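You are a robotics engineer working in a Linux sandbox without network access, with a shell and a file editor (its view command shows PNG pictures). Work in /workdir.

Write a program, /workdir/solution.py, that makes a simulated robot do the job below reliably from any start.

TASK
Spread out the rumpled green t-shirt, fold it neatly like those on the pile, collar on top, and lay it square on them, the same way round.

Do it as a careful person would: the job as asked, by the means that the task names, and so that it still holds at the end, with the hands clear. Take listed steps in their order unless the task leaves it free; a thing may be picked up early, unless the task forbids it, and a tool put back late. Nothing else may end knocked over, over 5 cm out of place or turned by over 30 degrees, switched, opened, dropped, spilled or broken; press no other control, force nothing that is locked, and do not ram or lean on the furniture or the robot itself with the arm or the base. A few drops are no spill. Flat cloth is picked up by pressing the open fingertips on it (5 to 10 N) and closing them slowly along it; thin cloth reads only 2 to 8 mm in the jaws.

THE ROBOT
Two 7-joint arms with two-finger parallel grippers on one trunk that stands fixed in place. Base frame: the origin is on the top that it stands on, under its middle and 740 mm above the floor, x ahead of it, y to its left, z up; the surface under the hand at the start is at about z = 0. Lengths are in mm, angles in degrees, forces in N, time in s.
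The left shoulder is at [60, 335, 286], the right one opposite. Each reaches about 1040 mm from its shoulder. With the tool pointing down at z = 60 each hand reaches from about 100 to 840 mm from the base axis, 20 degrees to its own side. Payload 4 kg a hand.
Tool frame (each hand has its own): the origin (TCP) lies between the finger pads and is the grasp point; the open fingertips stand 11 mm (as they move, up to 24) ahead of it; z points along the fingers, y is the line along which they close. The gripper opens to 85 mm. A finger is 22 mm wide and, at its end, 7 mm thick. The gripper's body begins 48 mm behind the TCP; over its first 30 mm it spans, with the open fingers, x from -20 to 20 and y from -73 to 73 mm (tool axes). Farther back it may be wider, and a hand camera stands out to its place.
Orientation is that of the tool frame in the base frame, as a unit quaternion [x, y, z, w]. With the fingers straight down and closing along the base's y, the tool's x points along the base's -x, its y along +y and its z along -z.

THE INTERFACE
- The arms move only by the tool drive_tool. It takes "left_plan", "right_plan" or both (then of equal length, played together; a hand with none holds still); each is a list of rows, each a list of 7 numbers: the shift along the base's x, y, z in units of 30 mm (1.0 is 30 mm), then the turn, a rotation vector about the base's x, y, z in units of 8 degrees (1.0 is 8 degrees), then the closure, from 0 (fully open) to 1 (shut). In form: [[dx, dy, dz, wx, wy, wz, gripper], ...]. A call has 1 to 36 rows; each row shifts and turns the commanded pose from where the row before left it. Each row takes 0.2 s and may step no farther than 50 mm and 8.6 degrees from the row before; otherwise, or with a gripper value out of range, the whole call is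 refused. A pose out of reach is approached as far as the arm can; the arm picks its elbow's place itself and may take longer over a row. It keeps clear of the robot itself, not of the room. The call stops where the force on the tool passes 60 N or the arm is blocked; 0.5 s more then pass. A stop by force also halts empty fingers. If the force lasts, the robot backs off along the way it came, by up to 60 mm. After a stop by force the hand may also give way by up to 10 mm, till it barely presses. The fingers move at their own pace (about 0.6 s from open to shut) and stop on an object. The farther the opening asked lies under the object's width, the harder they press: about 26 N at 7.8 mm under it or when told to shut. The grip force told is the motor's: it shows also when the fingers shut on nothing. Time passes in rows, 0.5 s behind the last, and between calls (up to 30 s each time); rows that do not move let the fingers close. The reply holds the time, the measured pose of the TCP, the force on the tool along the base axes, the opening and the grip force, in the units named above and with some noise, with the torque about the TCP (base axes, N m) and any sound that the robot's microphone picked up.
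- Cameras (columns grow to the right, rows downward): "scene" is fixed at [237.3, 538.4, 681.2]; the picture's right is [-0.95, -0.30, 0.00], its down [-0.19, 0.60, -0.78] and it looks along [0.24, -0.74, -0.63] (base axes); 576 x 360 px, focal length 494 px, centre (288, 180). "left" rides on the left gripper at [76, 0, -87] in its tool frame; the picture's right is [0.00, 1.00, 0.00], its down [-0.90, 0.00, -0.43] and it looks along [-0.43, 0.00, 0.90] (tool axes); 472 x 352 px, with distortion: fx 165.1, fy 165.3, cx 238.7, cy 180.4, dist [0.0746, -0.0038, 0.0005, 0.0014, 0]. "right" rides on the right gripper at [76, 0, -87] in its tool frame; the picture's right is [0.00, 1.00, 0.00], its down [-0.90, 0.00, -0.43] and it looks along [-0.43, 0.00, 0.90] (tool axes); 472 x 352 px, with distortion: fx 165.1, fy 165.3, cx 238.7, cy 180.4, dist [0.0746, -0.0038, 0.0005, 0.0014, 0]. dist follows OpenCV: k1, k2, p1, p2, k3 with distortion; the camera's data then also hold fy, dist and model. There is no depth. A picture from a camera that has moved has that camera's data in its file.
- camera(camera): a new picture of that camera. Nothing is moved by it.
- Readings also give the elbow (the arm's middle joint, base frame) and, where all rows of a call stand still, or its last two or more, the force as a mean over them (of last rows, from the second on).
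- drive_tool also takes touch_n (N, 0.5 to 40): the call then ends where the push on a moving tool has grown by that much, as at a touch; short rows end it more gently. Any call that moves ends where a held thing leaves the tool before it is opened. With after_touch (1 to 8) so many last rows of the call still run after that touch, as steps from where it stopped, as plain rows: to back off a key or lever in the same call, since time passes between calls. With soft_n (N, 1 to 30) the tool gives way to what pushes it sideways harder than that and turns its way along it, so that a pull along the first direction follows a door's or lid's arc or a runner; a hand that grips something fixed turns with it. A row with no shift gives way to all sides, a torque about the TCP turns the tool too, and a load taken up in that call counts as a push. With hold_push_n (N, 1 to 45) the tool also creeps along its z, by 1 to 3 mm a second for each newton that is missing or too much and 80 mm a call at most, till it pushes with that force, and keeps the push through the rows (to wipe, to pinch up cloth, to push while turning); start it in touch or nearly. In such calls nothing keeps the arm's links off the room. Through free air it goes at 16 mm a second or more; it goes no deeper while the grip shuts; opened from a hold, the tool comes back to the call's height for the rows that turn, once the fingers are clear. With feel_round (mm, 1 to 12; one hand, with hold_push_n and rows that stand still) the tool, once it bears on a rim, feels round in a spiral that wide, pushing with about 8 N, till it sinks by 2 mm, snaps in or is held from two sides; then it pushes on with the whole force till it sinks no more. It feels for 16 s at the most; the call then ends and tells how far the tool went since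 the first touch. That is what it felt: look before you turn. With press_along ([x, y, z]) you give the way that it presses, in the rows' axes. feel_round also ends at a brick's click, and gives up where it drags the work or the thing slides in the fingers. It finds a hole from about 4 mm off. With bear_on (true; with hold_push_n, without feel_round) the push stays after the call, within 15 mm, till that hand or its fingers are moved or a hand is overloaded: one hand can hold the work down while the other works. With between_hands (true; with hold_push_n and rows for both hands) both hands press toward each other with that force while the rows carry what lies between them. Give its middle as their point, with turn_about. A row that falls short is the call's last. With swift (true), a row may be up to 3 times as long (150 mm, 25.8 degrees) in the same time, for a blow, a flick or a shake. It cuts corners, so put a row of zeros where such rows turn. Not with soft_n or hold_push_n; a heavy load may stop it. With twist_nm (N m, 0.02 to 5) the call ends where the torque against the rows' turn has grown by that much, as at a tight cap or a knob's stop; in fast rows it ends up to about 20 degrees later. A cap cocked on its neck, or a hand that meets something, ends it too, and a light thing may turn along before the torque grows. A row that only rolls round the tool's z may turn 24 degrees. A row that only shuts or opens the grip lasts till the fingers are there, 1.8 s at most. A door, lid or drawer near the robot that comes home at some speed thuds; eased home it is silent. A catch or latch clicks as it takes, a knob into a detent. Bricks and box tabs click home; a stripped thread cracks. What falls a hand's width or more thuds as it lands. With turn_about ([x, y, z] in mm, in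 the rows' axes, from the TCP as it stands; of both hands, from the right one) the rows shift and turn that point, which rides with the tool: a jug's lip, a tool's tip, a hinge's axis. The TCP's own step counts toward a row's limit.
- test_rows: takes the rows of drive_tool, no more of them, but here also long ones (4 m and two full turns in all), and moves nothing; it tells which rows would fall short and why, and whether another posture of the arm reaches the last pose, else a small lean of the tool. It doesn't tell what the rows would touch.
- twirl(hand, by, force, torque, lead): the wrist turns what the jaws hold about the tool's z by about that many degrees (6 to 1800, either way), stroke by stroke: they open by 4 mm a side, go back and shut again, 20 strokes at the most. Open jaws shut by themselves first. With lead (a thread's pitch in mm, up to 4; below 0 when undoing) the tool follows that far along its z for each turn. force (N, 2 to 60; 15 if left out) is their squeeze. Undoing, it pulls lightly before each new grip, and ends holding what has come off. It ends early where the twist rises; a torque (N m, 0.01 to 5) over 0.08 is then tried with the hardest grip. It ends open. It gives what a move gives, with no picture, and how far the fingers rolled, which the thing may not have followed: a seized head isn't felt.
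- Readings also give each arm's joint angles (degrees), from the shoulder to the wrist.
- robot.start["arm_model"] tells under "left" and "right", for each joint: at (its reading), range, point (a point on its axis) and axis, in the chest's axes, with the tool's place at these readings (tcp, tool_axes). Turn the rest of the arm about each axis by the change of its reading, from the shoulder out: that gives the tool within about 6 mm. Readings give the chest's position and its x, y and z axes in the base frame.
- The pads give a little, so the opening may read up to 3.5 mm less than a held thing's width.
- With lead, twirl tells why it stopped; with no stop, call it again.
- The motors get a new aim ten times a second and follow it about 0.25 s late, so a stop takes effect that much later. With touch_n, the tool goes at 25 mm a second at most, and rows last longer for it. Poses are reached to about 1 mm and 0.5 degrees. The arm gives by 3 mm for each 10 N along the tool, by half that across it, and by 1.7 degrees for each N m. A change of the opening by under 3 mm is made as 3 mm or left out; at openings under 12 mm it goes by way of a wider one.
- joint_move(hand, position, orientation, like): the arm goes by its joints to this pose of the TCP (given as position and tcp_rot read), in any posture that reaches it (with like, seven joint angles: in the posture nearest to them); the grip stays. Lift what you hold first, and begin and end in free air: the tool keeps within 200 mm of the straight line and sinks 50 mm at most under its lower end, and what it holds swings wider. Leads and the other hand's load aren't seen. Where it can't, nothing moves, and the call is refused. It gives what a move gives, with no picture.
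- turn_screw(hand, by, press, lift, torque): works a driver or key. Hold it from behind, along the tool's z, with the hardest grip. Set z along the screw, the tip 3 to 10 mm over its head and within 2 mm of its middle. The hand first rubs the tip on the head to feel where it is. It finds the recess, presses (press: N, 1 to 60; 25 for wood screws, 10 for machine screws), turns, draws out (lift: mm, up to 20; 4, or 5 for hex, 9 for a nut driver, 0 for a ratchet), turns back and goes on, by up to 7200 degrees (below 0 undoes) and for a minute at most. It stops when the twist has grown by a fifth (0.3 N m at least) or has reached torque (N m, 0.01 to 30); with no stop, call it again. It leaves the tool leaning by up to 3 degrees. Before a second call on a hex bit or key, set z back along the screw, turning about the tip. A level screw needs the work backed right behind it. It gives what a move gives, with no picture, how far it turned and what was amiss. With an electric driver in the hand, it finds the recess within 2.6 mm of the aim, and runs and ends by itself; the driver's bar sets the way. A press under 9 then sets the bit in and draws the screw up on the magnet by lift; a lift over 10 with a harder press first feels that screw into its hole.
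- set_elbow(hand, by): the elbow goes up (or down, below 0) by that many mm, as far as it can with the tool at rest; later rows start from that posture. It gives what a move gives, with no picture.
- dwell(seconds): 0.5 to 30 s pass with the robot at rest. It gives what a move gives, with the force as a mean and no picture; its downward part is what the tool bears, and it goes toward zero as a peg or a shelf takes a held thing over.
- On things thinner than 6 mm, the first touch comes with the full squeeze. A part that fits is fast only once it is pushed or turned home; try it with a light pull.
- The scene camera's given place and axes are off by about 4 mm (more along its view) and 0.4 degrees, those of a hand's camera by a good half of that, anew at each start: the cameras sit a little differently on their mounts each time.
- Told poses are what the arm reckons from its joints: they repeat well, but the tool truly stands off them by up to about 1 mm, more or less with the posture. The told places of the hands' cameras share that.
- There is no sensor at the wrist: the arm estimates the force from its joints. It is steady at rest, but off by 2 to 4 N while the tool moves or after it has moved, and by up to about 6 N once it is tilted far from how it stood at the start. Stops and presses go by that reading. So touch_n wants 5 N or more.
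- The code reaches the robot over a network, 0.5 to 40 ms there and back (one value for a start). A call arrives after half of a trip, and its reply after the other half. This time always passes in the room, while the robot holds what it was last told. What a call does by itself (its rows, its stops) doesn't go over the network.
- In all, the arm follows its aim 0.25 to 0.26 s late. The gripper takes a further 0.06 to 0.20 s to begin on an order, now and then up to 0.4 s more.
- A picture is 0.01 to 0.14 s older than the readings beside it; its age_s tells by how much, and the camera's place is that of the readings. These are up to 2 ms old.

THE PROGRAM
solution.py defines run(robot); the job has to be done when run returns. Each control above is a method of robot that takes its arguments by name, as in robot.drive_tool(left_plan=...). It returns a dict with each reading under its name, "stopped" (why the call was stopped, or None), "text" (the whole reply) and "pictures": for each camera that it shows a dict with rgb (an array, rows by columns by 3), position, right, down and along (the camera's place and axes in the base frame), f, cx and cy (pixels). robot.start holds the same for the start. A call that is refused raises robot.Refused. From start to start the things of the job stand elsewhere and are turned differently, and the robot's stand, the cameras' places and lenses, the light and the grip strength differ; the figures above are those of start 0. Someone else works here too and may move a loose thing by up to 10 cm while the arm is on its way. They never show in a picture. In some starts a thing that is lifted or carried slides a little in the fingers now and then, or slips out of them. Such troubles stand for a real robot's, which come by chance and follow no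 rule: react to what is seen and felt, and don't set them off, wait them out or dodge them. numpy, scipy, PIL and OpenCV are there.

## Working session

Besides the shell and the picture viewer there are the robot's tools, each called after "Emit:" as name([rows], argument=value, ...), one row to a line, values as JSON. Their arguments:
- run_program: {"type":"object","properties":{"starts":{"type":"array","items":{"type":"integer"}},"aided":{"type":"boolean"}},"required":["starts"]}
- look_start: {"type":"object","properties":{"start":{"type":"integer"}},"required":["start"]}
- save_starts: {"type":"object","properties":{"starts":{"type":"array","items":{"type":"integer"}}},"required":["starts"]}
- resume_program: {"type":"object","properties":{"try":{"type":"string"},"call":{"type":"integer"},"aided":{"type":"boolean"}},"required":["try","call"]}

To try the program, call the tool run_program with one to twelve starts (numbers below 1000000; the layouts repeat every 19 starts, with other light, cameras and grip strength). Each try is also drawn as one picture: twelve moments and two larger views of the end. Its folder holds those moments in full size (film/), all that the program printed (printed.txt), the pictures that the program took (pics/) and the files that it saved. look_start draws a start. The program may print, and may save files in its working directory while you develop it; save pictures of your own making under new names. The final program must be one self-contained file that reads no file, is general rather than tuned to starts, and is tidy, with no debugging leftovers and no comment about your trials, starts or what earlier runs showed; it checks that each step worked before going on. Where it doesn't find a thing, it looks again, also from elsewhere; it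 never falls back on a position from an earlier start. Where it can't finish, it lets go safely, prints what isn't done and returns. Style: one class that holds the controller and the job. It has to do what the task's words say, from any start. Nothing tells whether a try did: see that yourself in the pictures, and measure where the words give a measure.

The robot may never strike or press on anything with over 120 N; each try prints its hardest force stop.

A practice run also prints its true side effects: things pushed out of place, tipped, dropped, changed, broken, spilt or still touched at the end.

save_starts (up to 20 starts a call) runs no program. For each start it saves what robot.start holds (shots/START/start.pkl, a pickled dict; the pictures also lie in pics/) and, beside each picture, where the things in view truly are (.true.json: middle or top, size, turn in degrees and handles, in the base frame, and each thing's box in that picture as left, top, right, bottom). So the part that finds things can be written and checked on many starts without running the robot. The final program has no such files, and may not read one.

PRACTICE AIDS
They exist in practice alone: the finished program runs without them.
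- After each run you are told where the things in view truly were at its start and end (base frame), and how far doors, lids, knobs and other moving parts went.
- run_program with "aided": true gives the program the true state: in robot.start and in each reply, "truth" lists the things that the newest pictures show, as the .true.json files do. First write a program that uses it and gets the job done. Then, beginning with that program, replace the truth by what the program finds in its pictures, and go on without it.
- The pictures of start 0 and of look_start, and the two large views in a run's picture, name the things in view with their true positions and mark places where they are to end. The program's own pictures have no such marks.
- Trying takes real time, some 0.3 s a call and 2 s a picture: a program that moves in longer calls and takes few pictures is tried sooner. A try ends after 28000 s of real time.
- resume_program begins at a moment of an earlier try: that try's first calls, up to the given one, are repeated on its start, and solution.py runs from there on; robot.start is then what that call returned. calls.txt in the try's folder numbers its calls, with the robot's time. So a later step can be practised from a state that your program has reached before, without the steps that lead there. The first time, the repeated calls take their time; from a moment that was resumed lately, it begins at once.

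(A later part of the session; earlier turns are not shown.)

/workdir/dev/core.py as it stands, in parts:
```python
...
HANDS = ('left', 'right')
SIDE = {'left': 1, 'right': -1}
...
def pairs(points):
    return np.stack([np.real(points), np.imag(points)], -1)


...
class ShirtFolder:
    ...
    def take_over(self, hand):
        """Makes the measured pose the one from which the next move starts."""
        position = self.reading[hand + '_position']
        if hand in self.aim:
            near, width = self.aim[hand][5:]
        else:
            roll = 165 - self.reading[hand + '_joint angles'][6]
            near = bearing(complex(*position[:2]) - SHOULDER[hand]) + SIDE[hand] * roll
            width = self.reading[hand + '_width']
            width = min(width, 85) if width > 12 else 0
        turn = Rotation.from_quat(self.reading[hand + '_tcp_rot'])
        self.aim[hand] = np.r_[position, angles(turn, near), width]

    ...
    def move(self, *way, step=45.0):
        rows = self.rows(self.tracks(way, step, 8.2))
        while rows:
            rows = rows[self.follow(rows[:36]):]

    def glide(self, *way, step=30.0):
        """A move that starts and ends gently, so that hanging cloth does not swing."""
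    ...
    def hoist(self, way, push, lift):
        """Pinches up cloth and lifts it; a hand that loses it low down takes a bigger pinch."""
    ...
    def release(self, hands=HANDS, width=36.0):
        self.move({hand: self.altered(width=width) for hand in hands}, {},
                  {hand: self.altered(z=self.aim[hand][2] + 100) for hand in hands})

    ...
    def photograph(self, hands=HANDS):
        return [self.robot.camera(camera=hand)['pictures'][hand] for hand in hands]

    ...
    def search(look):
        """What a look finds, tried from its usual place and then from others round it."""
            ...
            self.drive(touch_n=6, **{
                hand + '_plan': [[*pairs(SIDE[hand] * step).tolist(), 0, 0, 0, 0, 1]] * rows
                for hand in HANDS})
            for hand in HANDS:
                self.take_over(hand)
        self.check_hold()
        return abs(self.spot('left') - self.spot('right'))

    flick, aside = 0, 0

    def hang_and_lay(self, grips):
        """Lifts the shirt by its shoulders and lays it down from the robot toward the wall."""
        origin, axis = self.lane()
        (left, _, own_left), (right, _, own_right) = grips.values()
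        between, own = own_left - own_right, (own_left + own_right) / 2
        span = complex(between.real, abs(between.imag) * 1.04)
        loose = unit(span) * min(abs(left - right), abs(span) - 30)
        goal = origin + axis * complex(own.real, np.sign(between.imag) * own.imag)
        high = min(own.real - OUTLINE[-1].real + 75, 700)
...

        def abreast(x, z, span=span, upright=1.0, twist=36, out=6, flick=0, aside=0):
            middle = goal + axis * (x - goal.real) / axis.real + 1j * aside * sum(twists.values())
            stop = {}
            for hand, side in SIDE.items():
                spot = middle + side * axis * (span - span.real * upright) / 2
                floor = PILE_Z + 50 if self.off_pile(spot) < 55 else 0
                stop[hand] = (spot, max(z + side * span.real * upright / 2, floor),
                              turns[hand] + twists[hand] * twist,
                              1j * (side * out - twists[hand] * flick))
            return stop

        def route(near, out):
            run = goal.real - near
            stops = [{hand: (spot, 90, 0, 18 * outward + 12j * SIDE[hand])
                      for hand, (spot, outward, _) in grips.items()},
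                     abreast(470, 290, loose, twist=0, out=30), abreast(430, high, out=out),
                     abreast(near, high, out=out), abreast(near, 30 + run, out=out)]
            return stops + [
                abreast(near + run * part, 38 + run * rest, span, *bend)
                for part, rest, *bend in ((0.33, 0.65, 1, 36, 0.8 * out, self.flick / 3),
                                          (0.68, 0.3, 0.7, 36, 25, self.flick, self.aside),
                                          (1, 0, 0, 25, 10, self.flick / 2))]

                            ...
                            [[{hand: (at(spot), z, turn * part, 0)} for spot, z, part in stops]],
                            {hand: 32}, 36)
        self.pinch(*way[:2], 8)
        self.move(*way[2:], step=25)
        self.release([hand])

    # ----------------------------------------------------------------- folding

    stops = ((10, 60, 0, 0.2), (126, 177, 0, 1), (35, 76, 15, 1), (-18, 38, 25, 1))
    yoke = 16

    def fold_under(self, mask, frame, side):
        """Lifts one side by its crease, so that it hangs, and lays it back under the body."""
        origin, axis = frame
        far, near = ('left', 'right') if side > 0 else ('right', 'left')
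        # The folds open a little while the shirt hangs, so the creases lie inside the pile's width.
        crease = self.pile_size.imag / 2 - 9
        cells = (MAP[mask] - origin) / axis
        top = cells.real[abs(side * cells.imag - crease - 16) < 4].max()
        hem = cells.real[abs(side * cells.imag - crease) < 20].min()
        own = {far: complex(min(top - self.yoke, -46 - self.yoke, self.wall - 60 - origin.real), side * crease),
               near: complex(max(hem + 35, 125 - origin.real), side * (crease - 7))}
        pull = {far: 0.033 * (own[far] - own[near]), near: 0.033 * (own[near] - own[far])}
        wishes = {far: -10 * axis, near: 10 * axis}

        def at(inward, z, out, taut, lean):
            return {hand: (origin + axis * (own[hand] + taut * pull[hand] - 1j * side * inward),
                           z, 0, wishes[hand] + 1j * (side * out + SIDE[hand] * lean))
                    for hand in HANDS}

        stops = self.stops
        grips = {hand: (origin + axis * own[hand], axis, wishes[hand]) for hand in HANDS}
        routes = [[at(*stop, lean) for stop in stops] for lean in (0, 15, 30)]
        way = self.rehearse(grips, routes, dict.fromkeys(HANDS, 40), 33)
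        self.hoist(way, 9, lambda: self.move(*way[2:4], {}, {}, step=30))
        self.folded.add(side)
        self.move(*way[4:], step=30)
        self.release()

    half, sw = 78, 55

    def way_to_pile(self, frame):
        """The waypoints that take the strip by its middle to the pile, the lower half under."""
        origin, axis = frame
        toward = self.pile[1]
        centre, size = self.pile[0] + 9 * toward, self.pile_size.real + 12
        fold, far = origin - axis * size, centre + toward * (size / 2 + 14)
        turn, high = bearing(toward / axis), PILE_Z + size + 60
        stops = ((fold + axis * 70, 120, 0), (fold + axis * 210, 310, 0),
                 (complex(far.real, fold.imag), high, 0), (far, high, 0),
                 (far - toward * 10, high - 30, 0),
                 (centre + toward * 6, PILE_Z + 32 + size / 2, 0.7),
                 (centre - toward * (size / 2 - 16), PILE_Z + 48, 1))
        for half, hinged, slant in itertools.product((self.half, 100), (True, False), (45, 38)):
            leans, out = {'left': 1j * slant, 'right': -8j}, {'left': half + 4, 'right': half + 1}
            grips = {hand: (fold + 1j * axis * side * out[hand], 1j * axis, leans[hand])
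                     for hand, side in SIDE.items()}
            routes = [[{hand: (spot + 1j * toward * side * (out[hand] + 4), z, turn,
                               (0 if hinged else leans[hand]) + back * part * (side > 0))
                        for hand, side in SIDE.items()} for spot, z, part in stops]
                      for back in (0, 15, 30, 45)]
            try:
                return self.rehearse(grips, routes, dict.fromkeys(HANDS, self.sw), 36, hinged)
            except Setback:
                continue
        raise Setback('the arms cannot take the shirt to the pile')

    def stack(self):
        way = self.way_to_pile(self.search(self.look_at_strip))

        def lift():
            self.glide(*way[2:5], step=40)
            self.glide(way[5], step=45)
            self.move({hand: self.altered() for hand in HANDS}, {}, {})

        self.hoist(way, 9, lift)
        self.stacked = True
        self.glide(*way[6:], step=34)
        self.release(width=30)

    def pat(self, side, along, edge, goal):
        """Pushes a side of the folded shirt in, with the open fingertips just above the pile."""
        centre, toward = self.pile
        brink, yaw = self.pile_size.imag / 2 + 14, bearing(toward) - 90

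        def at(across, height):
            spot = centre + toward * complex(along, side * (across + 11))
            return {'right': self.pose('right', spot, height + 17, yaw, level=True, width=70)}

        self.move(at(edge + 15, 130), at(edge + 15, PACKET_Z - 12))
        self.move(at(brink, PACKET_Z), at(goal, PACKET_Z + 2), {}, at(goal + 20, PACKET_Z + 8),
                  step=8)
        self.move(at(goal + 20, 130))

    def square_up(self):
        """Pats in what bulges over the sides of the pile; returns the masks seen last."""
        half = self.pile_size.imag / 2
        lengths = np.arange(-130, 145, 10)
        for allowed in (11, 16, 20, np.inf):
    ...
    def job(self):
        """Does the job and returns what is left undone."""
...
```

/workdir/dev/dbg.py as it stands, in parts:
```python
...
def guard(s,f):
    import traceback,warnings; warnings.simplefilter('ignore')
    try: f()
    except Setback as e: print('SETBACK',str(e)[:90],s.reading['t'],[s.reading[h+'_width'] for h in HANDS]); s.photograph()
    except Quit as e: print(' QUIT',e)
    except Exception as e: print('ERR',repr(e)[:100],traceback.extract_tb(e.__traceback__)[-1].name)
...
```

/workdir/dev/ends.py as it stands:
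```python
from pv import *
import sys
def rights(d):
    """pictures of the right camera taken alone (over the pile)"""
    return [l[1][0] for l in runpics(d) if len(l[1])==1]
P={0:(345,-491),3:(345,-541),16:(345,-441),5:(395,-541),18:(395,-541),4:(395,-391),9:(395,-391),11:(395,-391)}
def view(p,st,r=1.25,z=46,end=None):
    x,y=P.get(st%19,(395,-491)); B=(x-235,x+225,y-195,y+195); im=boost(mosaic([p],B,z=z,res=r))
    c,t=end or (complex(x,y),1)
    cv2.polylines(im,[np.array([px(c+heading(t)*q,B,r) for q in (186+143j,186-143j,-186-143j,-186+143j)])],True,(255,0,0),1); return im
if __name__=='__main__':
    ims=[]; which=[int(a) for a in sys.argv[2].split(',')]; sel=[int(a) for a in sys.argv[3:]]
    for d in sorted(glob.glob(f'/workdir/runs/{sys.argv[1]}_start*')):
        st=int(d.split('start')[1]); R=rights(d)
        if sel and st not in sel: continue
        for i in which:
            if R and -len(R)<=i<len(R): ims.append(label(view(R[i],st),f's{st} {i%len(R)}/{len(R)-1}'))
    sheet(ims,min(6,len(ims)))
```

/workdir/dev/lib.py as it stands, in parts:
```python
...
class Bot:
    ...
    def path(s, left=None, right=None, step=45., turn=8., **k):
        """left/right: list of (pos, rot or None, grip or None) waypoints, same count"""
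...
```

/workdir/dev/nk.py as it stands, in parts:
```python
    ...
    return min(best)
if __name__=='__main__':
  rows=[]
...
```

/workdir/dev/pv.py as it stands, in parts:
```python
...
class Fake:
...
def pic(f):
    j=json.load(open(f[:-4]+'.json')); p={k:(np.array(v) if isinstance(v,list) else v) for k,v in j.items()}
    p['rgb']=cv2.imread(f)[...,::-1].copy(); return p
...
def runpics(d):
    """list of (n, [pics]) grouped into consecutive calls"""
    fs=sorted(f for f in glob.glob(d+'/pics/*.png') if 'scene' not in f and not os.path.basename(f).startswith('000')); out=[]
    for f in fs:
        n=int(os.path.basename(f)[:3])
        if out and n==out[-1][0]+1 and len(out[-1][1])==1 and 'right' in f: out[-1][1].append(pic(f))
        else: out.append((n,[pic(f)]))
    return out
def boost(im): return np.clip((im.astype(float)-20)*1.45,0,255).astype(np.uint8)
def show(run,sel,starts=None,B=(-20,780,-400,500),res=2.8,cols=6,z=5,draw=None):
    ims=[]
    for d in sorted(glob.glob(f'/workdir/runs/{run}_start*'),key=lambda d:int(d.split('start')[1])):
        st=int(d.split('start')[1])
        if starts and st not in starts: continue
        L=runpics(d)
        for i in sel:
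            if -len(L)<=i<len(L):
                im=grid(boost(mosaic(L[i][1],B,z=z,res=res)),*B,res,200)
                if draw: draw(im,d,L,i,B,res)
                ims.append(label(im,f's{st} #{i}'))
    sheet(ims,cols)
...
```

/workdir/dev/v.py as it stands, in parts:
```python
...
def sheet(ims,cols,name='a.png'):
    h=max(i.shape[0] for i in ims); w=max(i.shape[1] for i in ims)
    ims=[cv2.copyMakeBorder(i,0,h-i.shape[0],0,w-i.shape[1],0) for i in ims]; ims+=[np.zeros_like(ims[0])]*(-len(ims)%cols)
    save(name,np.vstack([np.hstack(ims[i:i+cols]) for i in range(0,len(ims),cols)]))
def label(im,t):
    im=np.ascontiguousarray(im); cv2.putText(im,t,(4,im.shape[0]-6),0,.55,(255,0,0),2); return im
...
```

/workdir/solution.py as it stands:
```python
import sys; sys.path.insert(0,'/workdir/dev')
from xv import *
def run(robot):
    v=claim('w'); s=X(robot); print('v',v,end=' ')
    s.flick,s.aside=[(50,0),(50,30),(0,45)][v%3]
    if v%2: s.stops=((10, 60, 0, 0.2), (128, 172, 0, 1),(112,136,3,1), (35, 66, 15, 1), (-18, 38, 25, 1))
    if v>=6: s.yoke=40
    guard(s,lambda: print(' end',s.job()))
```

```bash
cd /workdir/dev; cp core.py core_056.py; python - <<'EOF'
import re
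s=open('core.py').read()
s=s.replace("    flick, aside = 0, 0\n\n","")
s=s.replace("""        def abreast(x, z, span=span, upright=1.0, twist=36, out=6, flick=0, aside=0):""","""        def abreast(x, z, span=span, upright=1.0, twist=36, out=6, aside=0):""")
s=s.replace("""                              turns[hand] + twists[hand] * twist,
                              1j * (side * out - twists[hand] * flick))""","""                              turns[hand] + twists[hand] * twist, 1j * side * out)""")
s=s.replace("""((0.33, 0.65, 1, 36, 0.8 * out, self.flick / 3),
                                          (0.68, 0.3, 0.7, 36, 25, self.flick, self.aside),
                                          (1, 0, 0, 25, 10, self.flick / 2))]""","""((0.33, 0.65, 1, 36, 0.8 * out),
                                          (0.68, 0.3, 0.7, 36, 25, 45), (1, 0, 0, 25, 10))]""")
s=s.replace("""    stops = ((10, 60, 0, 0.2), (126, 177, 0, 1), (35, 76, 15, 1), (-18, 38, 25, 1))
    yoke = 16

""","")
s=s.replace("""        own = {far: complex(min(top - self.yoke, -46 - self.yoke, self.wall - 60 - origin.real), side * crease),""","""        own = {far: complex(min(top - 40, -86, self.wall - 60 - origin.real), side * crease),""")
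s=s.replace("        stops = self.stops\n","        stops = ((10, 60, 0, 0.2), (126, 177, 0, 1), (35, 76, 15, 1), (-18, 38, 25, 1))\n")
s=s.replace("    half, sw = 78, 55\n\n","")
s=s.replace("(self.half, 100)","(78, 100)").replace("dict.fromkeys(HANDS, self.sw)","dict.fromkeys(HANDS, 55)")
old=s[s.index("    def stack(self):"):s.index("    def pat(self")]
new='''    def stack(self):
        """Lays the shirt on the pile, anew if its collar comes down off the middle."""
        way = self.way_to_pile(self.search(self.look_at_strip))
        hanging, touching, halfway, laid = way[5:]
        upward, backward = np.eye(7)[2], np.r_[pairs(-self.pile[1]), np.zeros(5)]
        lever = abs(complex(*(laid['left'] - laid['right'])[:2])) / 2 / self.pile_size.real
        skew = 0

        def skewed(waypoint, direction=upward):
            return {hand: pose - SIDE[hand] * skew * direction for hand, pose in waypoint.items()}

        def lift():
            self.glide(*way[2:5], step=40)
            self.glide(hanging, step=45)
            self.move(hanging, {}, {})

        self.hoist(way, 9, lift)
        self.stacked = True
        self.glide(touching, halfway, step=34)
        for _ in range(2):
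            offset = self.collar_offset()
            if abs(offset) < self.allowed:
                break
            skew = np.clip(skew + lever * offset, -12, 12)
            self.glide(skewed(touching), skewed(hanging), step=34)
            self.move(skewed(hanging), {}, {})
            self.glide(skewed(touching), skewed(halfway), step=34)
        self.glide(skewed(laid, backward), step=34)
        self.release(width=30)

'''
s=s.replace(old,new)
open('core.py','w').write(s)
EOF
cat > exp_x.py <<'EOF'
import sys; sys.path.insert(0,'/workdir/dev')
from xv import *
class Y(X):
    allowed=7
    def neck(s,f):
        T=[t for t in (s.lasttruth or []) if t['name']=='green t-shirt']
        return ((complex(*T[0]['neck'][:2])-f[0])/f[1],T[0]['neck'][2]) if T else (0j,0)
    def own(s,f):
        n,z=s.neck(f); T=[t for t in (s.lasttruth or []) if t['name']=='green t-shirt']
        print(f" n{n.imag:.0f}"+(f" z{T[0]['top_z']:.0f}" if T else ''),end='')
    def collar_offset(s):
        s.photograph(); n,z=s.neck(s.pile); print(f' H{n.real:.0f},{n.imag:.0f},{z:.0f}',end=''); return n.imag
def run(robot):
    s=Y(robot)
    guard(s,lambda: print(' end',s.job()))
EOF
cat > mock.py <<'EOF'
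"""replays the pictures of an earlier try against a kinematic stand-in, to catch coding errors"""
from pv import *
class Mock:
    class Refused(Exception): pass
    def __init__(s,d):
        s.start=dict(Fake.start); s.r=dict(s.start); s.r['t']=0
        s.pics={h:[pic(f) for f in sorted(glob.glob(d+f'/pics/*_{h}.png'))[1:]] for h in HANDS}; s.last={}; s.calls=0
    def reply(s): s.calls+=1; s.r.update(stopped=None,text=''); return dict(s.r)
    def drive_tool(s,**k):
        for h in HANDS:
            P=k.get(h+'_plan')
            if P is None: continue
            assert 1<=len(P)<=36; json.dumps(P)
            for row in P:
                assert np.linalg.norm(row[:3])*30<=50 and np.linalg.norm(row[3:6])*8<=8.6 and 0<=row[6]<=1,row
                s.r[h+'_position']=np.array(s.r[h+'_position'])+np.array(row[:3])*30
                s.r[h+'_tcp_rot']=(Rotation.from_rotvec(np.array(row[3:6])*8,degrees=True)*Rotation.from_quat(s.r[h+'_tcp_rot'])).as_quat()
                s.r[h+'_width']=max(85*(1-row[6]),5)
        s.r['t']+=.2*len(P or k.get('left_plan'))+.5
        return s.reply()
    def test_rows(s,**k): return s.reply()
    def joint_move(s,**k): return s.reply()
    def camera(s,camera):
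        q=s.pics[camera]; low=s.r[camera+'_position'][2]<380
        if q and (q[0]['position'][2]<450)==low: s.last[camera]=q.pop(0)
        elif not low:
            while q and q[0]['position'][2]<450: q.pop(0)
            if q: s.last[camera]=q.pop(0)
        return dict(s.reply(),pictures={camera:s.last[camera]})
if __name__=='__main__':
    import importlib.util
    sp=importlib.util.spec_from_file_location('m',sys.argv[1]); m=importlib.util.module_from_spec(sp); sp.loader.exec_module(m)
    for d in sys.argv[2:]:
        r=Mock('/workdir/runs/'+d); m.run(r); print('  t',round(r.r['t']),'calls',r.calls)
EOF
sed -i 's/if s.reading\[.t.\]>30: raise/if s.reading["t"]>40: raise/' xv.py
cat > /tmp/t.py <<'EOF'
import sys; sys.path.insert(0,'/workdir/dev')
import exp_x
exp_x.Y.neck=lambda s,f:(20j,0)
run=exp_x.run
EOF
python mock.py /tmp/t.py 056_start322; cp exp_x.py ../solution.py
```

```text
 uu p 5 5 so e305 p 5 oo p 5 5 fo n20 p 5 5 ff n20 p 5 5 H0,20,0 H0,20,0 | n20 | n20 end []
  t 155 calls 84
```

Emit:
run_program(starts=[330,331,332,333,334,335,336,337,338,339,340,341], aided=true)

```text
start 330: the program ran to its end; ended at 188 s after 93 calls; force stops 0; side effects: none; picture: runs/057_start330/film.png
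truly, at the start (base frame, mm): green t-shirt middle [379.0, 38.0, 9.0], its own corners (two of the hem, then the upper outer ends) [[282.0, -72.0, 10.0], [445.0, -65.0, 38.0], [388.0, -245.0, 1.0], [279.0, 34.0, 7.0]], the middle of its top edge [607.0, 72.0, 2.0], 39% lying open; folded green t-shirt middle [395.0, -491.0, 29.0], turned -89.0 degrees; folded green t-shirt middle [413.0, -498.0, 9.0], turned -91.0 degrees
truly, at the end (base frame, mm): green t-shirt middle [384.0, -495.0, 53.0], its own corners (two of the hem, then the upper outer ends) [[517.0, -460.0, 44.0], [491.0, -534.0, 51.0], [489.0, -539.0, 55.0], [463.0, -495.0, 44.0]], the middle of its top edge [577.0, -494.0, 41.0], 29% lying open; folded green t-shirt middle [395.0, -491.0, 29.0], turned -89.0 degrees; folded green t-shirt middle [413.0, -498.0, 9.0], turned -91.0 degrees
truly, parts that move: plant carton left top flap turns from 90 (shut) to 0 (open) degrees: 0 at the start, 0 to 0 on the way, 0 at the end; plant carton front top flap turns from 90 (shut) to 0 (open) degrees: 0 at the start, 0 to 0 on the way, 0 at the end
 uu p 5.6 3.2 o0.88 so e301 p 2.4 o0.92 oo p 3.2 4.4 fo n1 z30 p 7.2 5.6 ff n11 z24 p 7.6 6.4 H214,20,4 H209,12,5 | n-12 z76 | n-11 z78 end []

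start 331: the program ran to its end; ended at 183 s after 94 calls; force stops 0; side effects: none; picture: runs/057_start331/film.png
truly, at the start (base frame, mm): green t-shirt middle [356.0, 41.0, 9.0], its own corners (two of the hem, then the upper outer ends) [[294.0, -92.0, 10.0], [449.0, -38.0, 38.0], [446.0, -227.0, 1.0], [261.0, 9.0, 7.0]], the middle of its top edge [564.0, 140.0, 2.0], 39% lying open; folded green t-shirt middle [395.0, -491.0, 29.0], turned -89.0 degrees; folded green t-shirt middle [413.0, -498.0, 9.0], turned -91.0 degrees
truly, at the end (base frame, mm): green t-shirt middle [386.0, -498.0, 54.0], its own corners (two of the hem, then the upper outer ends) [[525.0, -451.0, 63.0], [515.0, -545.0, 51.0], [480.0, -530.0, 58.0], [490.0, -481.0, 51.0]], the middle of its top edge [562.0, -492.0, 41.0], 27% lying open; folded green t-shirt middle [395.0, -491.0, 29.0], turned -89.0 degrees; folded green t-shirt middle [413.0, -498.0, 9.0], turned -91.0 degrees
truly, parts that move: plant carton left top flap turns from 90 (shut) to 0 (open) degrees: 0 at the start, 0 to 0 on the way, 0 at the end; plant carton front top flap turns from 90 (shut) to 0 (open) degrees: 0 at the start, 0 to 0 on the way, 0 at the end; plant carton left wall turns from 90 (shut) to 0 (open) degrees: 2 at the start, 2 to 2 on the way, 2 at the end
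 uu p 4.8 7.6 o0.87 so e300 p 2.5 o0.92 oo p 5.5 3.2 fo n-0 z38 p 6.5 4.8 ff n9 z26 p 6.5 7.2 H199,16,13 H198,5,12 | n2 z80 | n2 z84 end []

start 332: the program ran to its end; ended at 213 s after 104 calls; force stops 0; side effects: none; picture: runs/057_start332/film.png
truly, at the start (base frame, mm): green t-shirt middle [406.0, 117.0, 9.0], its own corners (two of the hem, then the upper outer ends) [[323.0, -4.0, 10.0], [484.0, 23.0, 38.0], [450.0, -163.0, 1.0], [307.0, 101.0, 7.0]], the middle of its top edge [628.0, 178.0, 2.0], 39% lying open; folded green t-shirt middle [395.0, -391.0, 29.0], turned -89.0 degrees; folded green t-shirt middle [413.0, -398.0, 9.0], turned -91.0 degrees
truly, at the end (base frame, mm): green t-shirt middle [382.0, -413.0, 51.0], its own corners (two of the hem, then the upper outer ends) [[510.0, -342.0, 48.0], [456.0, -533.0, 33.0], [517.0, -500.0, 41.0], [473.0, -349.0, 51.0]], the middle of its top edge [575.0, -396.0, 41.0], 31% lying open; folded green t-shirt middle [395.0, -391.0, 29.0], turned -89.0 degrees; folded green t-shirt middle [413.0, -398.0, 9.0], turned -91.0 degrees
truly, parts that move: plant carton left top flap turns from 90 (shut) to 0 (open) degrees: 0 at the start, 0 to 0 on the way, 0 at the end; plant carton front top flap turns from 90 (shut) to 0 (open) degrees: 0 at the start, 0 to 0 on the way, 0 at the end; plant carton left wall turns from 90 (shut) to 0 (open) degrees: 2 at the start, 2 to 2 on the way, 2 at the end
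 uu p 6.5 6.8 o0.89 so e304 p 4.7 o0.93 oo p 5.6 5.6 fo n16 z42 p 2.8 5.9 ff n29 z29 p 6.5 3.7 H207,23,5 H205,14,5 | n-5 z81 | n-5 z81 | n-5 z81 | n-5 z81 end ['it reaches over the edge of the pile', 'its collar is out of place']

start 333: the program ran to its end; ended at 185 s after 88 calls; force stops 0; side effects: none; picture: runs/057_start333/film.png
truly, at the start (base frame, mm): green t-shirt middle [402.0, 8.0, 9.0], its own corners (two of the hem, then the upper outer ends) [[371.0, -136.0, 10.0], [510.0, -50.0, 38.0], [548.0, -235.0, 1.0], [317.0, -44.0, 7.0]], the middle of its top edge [585.0, 148.0, 2.0], 39% lying open; folded green t-shirt middle [395.0, -491.0, 29.0], turned -89.0 degrees; folded green t-shirt middle [413.0, -498.0, 9.0], turned -91.0 degrees
truly, at the end (base frame, mm): green t-shirt middle [386.0, -495.0, 53.0], its own corners (two of the hem, then the upper outer ends) [[512.0, -421.0, 43.0], [500.0, -559.0, 55.0], [497.0, -485.0, 49.0], [486.0, -449.0, 47.0]], the middle of its top edge [576.0, -488.0, 41.0], 29% lying open; folded green t-shirt middle [395.0, -491.0, 29.0], turned -89.0 degrees
truly, parts that move: plant carton left top flap turns from 90 (shut) to 0 (open) degrees: 0 at the start, 0 to 0 on the way, 0 at the end; plant carton front top flap turns from 90 (shut) to 0 (open) degrees: 0 at the start, 0 to 0 on the way, 0 at the end; plant carton left wall turns from 90 (shut) to 0 (open) degrees: 2 at the start, 2 to 2 on the way, 2 at the end
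 uu p 7.2 7.2 o0.88 so e286 p 5.6 o0.92 oo p 6.0 6.0 fo n14 z37 p 7.2 5.6 ff n19 z29 p 6.4 7.2 H202,17,5 H204,1,3 | n-6 z75 | n-4 z84 end []

start 334: the program ran to its end; ended at 169 s after 77 calls; force stops 0; side effects: none; picture: runs/057_start334/film.png
truly, at the start (base frame, mm): green t-shirt middle [410.0, 139.0, 9.0], its own corners (two of the hem, then the upper outer ends) [[324.0, 20.0, 10.0], [486.0, 44.0, 38.0], [448.0, -141.0, 1.0], [311.0, 125.0, 7.0]], the middle of its top edge [633.0, 197.0, 2.0], 39% lying open; folded green t-shirt middle [395.0, -391.0, 29.0], turned -89.0 degrees; folded green t-shirt middle [413.0, -398.0, 9.0], turned -91.0 degrees
truly, at the end (base frame, mm): green t-shirt middle [377.0, -393.0, 53.0], its own corners (two of the hem, then the upper outer ends) [[478.0, -312.0, 45.0], [480.0, -463.0, 52.0], [481.0, -401.0, 43.0], [467.0, -362.0, 46.0]], the middle of its top edge [573.0, -380.0, 41.0], 29% lying open; folded green t-shirt middle [395.0, -391.0, 29.0], turned -89.0 degrees
truly, parts that move: plant carton left top flap turns from 90 (shut) to 0 (open) degrees: 0 at the start, 0 to 0 on the way, 0 at the end; plant carton front top flap turns from 90 (shut) to 0 (open) degrees: 0 at the start, 0 to 0 on the way, 0 at the end; plant carton left wall turns from 90 (shut) to 0 (open) degrees: 2 at the start, 2 to 2 on the way, 2 at the end
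 uu p 4.0 4.8 [rjoint 6  30.0 8.0 ) [rjoint 6  19.0 5.0 ) o0.87 so e263 p 6.4 o0.89 oo p 2.9 6.1 fo n2 z43 p 3.5 6.7 ff n16 z41 p 5.1 6.7 H215,2,7 | n5 z82 | n5 z82 end []

start 335: the program ran to its end; ended at 172 s after 87 calls; force stops 0; side effects: none; picture: runs/057_start335/film.png
truly, at the start (base frame, mm): green t-shirt middle [434.0, 36.0, 9.0], its own corners (two of the hem, then the upper outer ends) [[335.0, -73.0, 10.0], [499.0, -68.0, 38.0], [440.0, -248.0, 1.0], [335.0, 33.0, 7.0]], the middle of its top edge [663.0, 67.0, 2.0], 39% lying open; folded green t-shirt middle [395.0, -491.0, 29.0], turned -89.0 degrees
truly, at the end (base frame, mm): green t-shirt middle [383.0, -493.0, 53.0], its own corners (two of the hem, then the upper outer ends) [[518.0, -419.0, 49.0], [514.0, -567.0, 46.0], [487.0, -519.0, 45.0], [475.0, -483.0, 49.0]], the middle of its top edge [570.0, -491.0, 45.0], 28% lying open; folded green t-shirt middle [395.0, -491.0, 29.0], turned -89.0 degrees
truly, parts that move: plant carton left top flap turns from 90 (shut) to 0 (open) degrees: 0 at the start, 0 to 0 on the way, 0 at the end; plant carton front top flap turns from 90 (shut) to 0 (open) degrees: 0 at the start, 0 to 0 on the way, 0 at the end; plant carton left wall turns from 90 (shut) to 0 (open) degrees: 2 at the start, 2 to 2 on the way, 2 at the end
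 uu p 6.0 4.5 o0.86 so e254 p 5.2 o0.89 oo p 6.8 6.5 fo n6 z28 p 6.8 3.5 ff n6 z30 p 7.2 6.8 H202,3,7 | n-2 z84 | n-2 z88 end []

start 336: the program ran to its end; ended at 179 s after 92 calls; force stops 0; side effects: none; picture: runs/057_start336/film.png
truly, at the start (base frame, mm): green t-shirt middle [342.0, 33.0, 9.0], its own corners (two of the hem, then the upper outer ends) [[320.0, -112.0, 10.0], [453.0, -18.0, 38.0], [504.0, -200.0, 1.0], [260.0, -25.0, 7.0]], the middle of its top edge [515.0, 185.0, 2.0], 39% lying open; folded green t-shirt middle [395.0, -491.0, 29.0], turned -89.0 degrees; folded green t-shirt middle [413.0, -498.0, 9.0], turned -91.0 degrees
truly, at the end (base frame, mm): green t-shirt middle [378.0, -494.0, 54.0], its own corners (two of the hem, then the upper outer ends) [[491.0, -421.0, 46.0], [488.0, -533.0, 47.0], [474.0, -498.0, 45.0], [424.0, -432.0, 59.0]], the middle of its top edge [569.0, -489.0, 41.0], 29% lying open; folded green t-shirt middle [395.0, -491.0, 29.0], turned -89.0 degrees; folded green t-shirt middle [413.0, -498.0, 9.0], turned -91.0 degrees
truly, parts that move: plant carton left top flap turns from 90 (shut) to 0 (open) degrees: 0 at the start, 0 to 0 on the way, 0 at the end; plant carton front top flap turns from 90 (shut) to 0 (open) degrees: 0 at the start, 0 to 0 on the way, 0 at the end; plant carton left wall turns from 90 (shut) to 0 (open) degrees: 2 at the start, 2 to 2 on the way, 2 at the end
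 uu p 6.1 4.9 o0.84 so e276 p 5.3 o0.9 oo p 4.2 4.9 fo n9 z38 p 5.3 4.6 ff n8 z34 p 6.5 7.2 H203,-14,5 H203,-7,6 | n2 z81 | n1 z83 end []

start 337: the program ran to its end; ended at 169 s after 84 calls; force stops 0; side effects: none; picture: runs/057_start337/film.png
truly, at the start (base frame, mm): green t-shirt middle [380.0, 16.0, 9.0], its own corners (two of the hem, then the upper outer ends) [[311.0, -113.0, 10.0], [468.0, -68.0, 38.0], [455.0, -257.0, 1.0], [284.0, -11.0, 7.0]], the middle of its top edge [594.0, 102.0, 2.0], 39% lying open; folded green t-shirt middle [395.0, -491.0, 29.0], turned -89.0 degrees; folded green t-shirt middle [413.0, -498.0, 9.0], turned -91.0 degrees
truly, at the end (base frame, mm): green t-shirt middle [386.0, -487.0, 53.0], its own corners (two of the hem, then the upper outer ends) [[500.0, -408.0, 48.0], [487.0, -543.0, 44.0], [497.0, -510.0, 42.0], [482.0, -439.0, 46.0]], the middle of its top edge [579.0, -481.0, 41.0], 30% lying open; folded green t-shirt middle [395.0, -491.0, 29.0], turned -89.0 degrees
truly, parts that move: plant carton left top flap turns from 90 (shut) to 0 (open) degrees: 0 at the start, 0 to 0 on the way, 0 at the end; plant carton front top flap turns from 90 (shut) to 0 (open) degrees: 0 at the start, 0 to 0 on the way, 0 at the end; plant carton left wall turns from 90 (shut) to 0 (open) degrees: 2 at the start, 2 to 2 on the way, 2 at the end
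 uu p 2.4 6.3 o0.9 so e307 p 5.2 o0.93 oo p 5.9 5.9 fo n16 z31 p 6.6 6.6 ff n18 z34 p 5.9 6.6 H214,-2,4 | n4 z79 | n5 z83 end []

start 338: the program ran to its end; ended at 170 s after 86 calls; force stops 0; side effects: none; picture: runs/057_start338/film.png
truly, at the start (base frame, mm): green t-shirt middle [364.0, -3.0, 9.0], its own corners (two of the hem, then the upper outer ends) [[315.0, -141.0, 10.0], [463.0, -74.0, 38.0], [478.0, -262.0, 1.0], [273.0, -44.0, 7.0]], the middle of its top edge [563.0, 113.0, 2.0], 39% lying open; folded green t-shirt middle [395.0, -491.0, 29.0], turned -89.0 degrees; folded green t-shirt middle [413.0, -498.0, 9.0], turned -91.0 degrees
truly, at the end (base frame, mm): green t-shirt middle [383.0, -497.0, 54.0], its own corners (two of the hem, then the upper outer ends) [[519.0, -426.0, 44.0], [503.0, -550.0, 47.0], [478.0, -513.0, 52.0], [473.0, -473.0, 45.0]], the middle of its top edge [567.0, -502.0, 41.0], 29% lying open; folded green t-shirt middle [395.0, -491.0, 29.0], turned -89.0 degrees
 uu p 4.1 6.9 o0.87 so e282 p 4.1 o0.95 oo p 6.4 4.8 fo n7 z40 p 5.6 5.6 ff n13 z37 p 6.4 7.6 H198,22,19 H199,-2,8 | n-13 z81 end []

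start 339: the program ran to its end; ended at 148 s after 80 calls; force stops 0; side effects: none; picture: runs/057_start339/film.png
truly, at the start (base frame, mm): green t-shirt middle [395.0, 64.0, 9.0], its own corners (two of the hem, then the upper outer ends) [[312.0, -57.0, 10.0], [473.0, -30.0, 38.0], [439.0, -216.0, 1.0], [296.0, 48.0, 7.0]], the middle of its top edge [617.0, 126.0, 2.0], 39% lying open; folded green t-shirt middle [345.0, -441.0, 29.0], turned -89.0 degrees; folded green t-shirt middle [363.0, -448.0, 9.0], turned -91.0 degrees
truly, at the end (base frame, mm): green t-shirt middle [332.0, -437.0, 53.0], its own corners (two of the hem, then the upper outer ends) [[453.0, -340.0, 42.0], [457.0, -507.0, 44.0], [446.0, -463.0, 45.0], [423.0, -381.0, 55.0]], the middle of its top edge [524.0, -421.0, 42.0], 29% lying open; folded green t-shirt middle [345.0, -441.0, 29.0], turned -89.0 degrees
truly, parts that move: plant carton left top flap turns from 90 (shut) to 0 (open) degrees: 0 at the start, 0 to 0 on the way, 0 at the end; plant carton front top flap turns from 90 (shut) to 0 (open) degrees: 0 at the start, 0 to 0 on the way, 0 at the end
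 uu p 2.2 4.1 o0.86 oo p 3.3 3.7 fo n11 z47 p 3.3 3.3 ff n25 z50 p 6.3 7.0 H197,16,2 H197,7,4 | n12 z78 | n14 z78 end []

start 340: the program ran to its end; ended at 164 s after 85 calls; force stops 0; side effects: none; picture: runs/057_start340/film.png
truly, at the start (base frame, mm): green t-shirt middle [358.0, 30.0, 9.0], its own corners (two of the hem, then the upper outer ends) [[318.0, -111.0, 10.0], [462.0, -34.0, 38.0], [490.0, -221.0, 1.0], [270.0, -17.0, 7.0]], the middle of its top edge [549.0, 160.0, 2.0], 39% lying open; folded green t-shirt middle [395.0, -491.0, 29.0], turned -89.0 degrees; folded green t-shirt middle [413.0, -498.0, 9.0], turned -91.0 degrees
truly, at the end (base frame, mm): green t-shirt middle [385.0, -493.0, 54.0], its own corners (two of the hem, then the upper outer ends) [[503.0, -399.0, 41.0], [494.0, -544.0, 48.0], [493.0, -518.0, 49.0], [486.0, -428.0, 56.0]], the middle of its top edge [564.0, -493.0, 41.0], 28% lying open; folded green t-shirt middle [395.0, -490.0, 29.0], turned -89.0 degrees
truly, parts that move: plant carton left top flap turns from 90 (shut) to 0 (open) degrees: 0 at the start, 0 to 0 on the way, 0 at the end; plant carton front top flap turns from 90 (shut) to 0 (open) degrees: 0 at the start, 0 to 0 on the way, 0 at the end; plant carton left wall turns from 90 (shut) to 0 (open) degrees: 2 at the start, 2 to 2 on the way, 2 at the end
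 uu p 6.0 7.6 o0.9 oo p 4.8 6.4 fo n11 z29 p 6.4 4.4 ff n18 z29 p 6.0 6.0 H204,12,6 H207,5,6 | n-8 z82 | n-7 z82 | n-6 z83 end []

start 341: the program ran to its end; ended at 181 s after 88 calls; force stops 0; side effects: none; picture: runs/057_start341/film.png
truly, at the start (base frame, mm): green t-shirt middle [426.0, -6.0, 9.0], its own corners (two of the hem, then the upper outer ends) [[315.0, -102.0, 10.0], [477.0, -117.0, 38.0], [397.0, -288.0, 1.0], [326.0, 4.0, 7.0]], the middle of its top edge [656.0, -3.0, 2.0], 39% lying open; folded green t-shirt middle [395.0, -541.0, 29.0], turned -89.0 degrees; folded green t-shirt middle [413.0, -548.0, 9.0], turned -91.0 degrees
truly, at the end (base frame, mm): green t-shirt middle [385.0, -540.0, 53.0], its own corners (two of the hem, then the upper outer ends) [[502.0, -475.0, 43.0], [493.0, -624.0, 44.0], [471.0, -570.0, 46.0], [499.0, -484.0, 45.0]], the middle of its top edge [575.0, -544.0, 41.0], 29% lying open; folded green t-shirt middle [395.0, -541.0, 29.0], turned -89.0 degrees; folded green t-shirt middle [413.0, -548.0, 9.0], turned -91.0 degrees
truly, parts that move: plant carton left top flap turns from 90 (shut) to 0 (open) degrees: 0 at the start, 0 to 0 on the way, 0 at the end; plant carton front top flap turns from 90 (shut) to 0 (open) degrees: 0 at the start, 0 to 0 on the way, 0 at the end; plant carton left wall turns from 90 (shut) to 0 (open) degrees: 2 at the start, 2 to 2 on the way, 2 at the end
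 uu p 5.6 8.0 o0.87 so e267 p 3.2 o0.93 oo p 6.0 5.6 fo n1 z29 p 6.0 6.0 ff n4 z28 p 4.4 6.8 H199,4,4 | n-12 z80 | n-12 z85 end []
```

```bash
cd /workdir/dev; python ends.py 057 -1; cp a.png /tmp/e1.png; python - <<'EOF'
from pv import *
ims=[]
for d in sorted(glob.glob('/workdir/runs/057_start*'))[:6]:
    L=[l for l in runpics(d) if len(l[1])==2 and l[1][0]['position'][2]<450]
    for p in L[0][1]: ims.append(label(boost(p['rgb']),d[-3:]))
sheet(ims,4)
EOF
```

```text
(no output)
```

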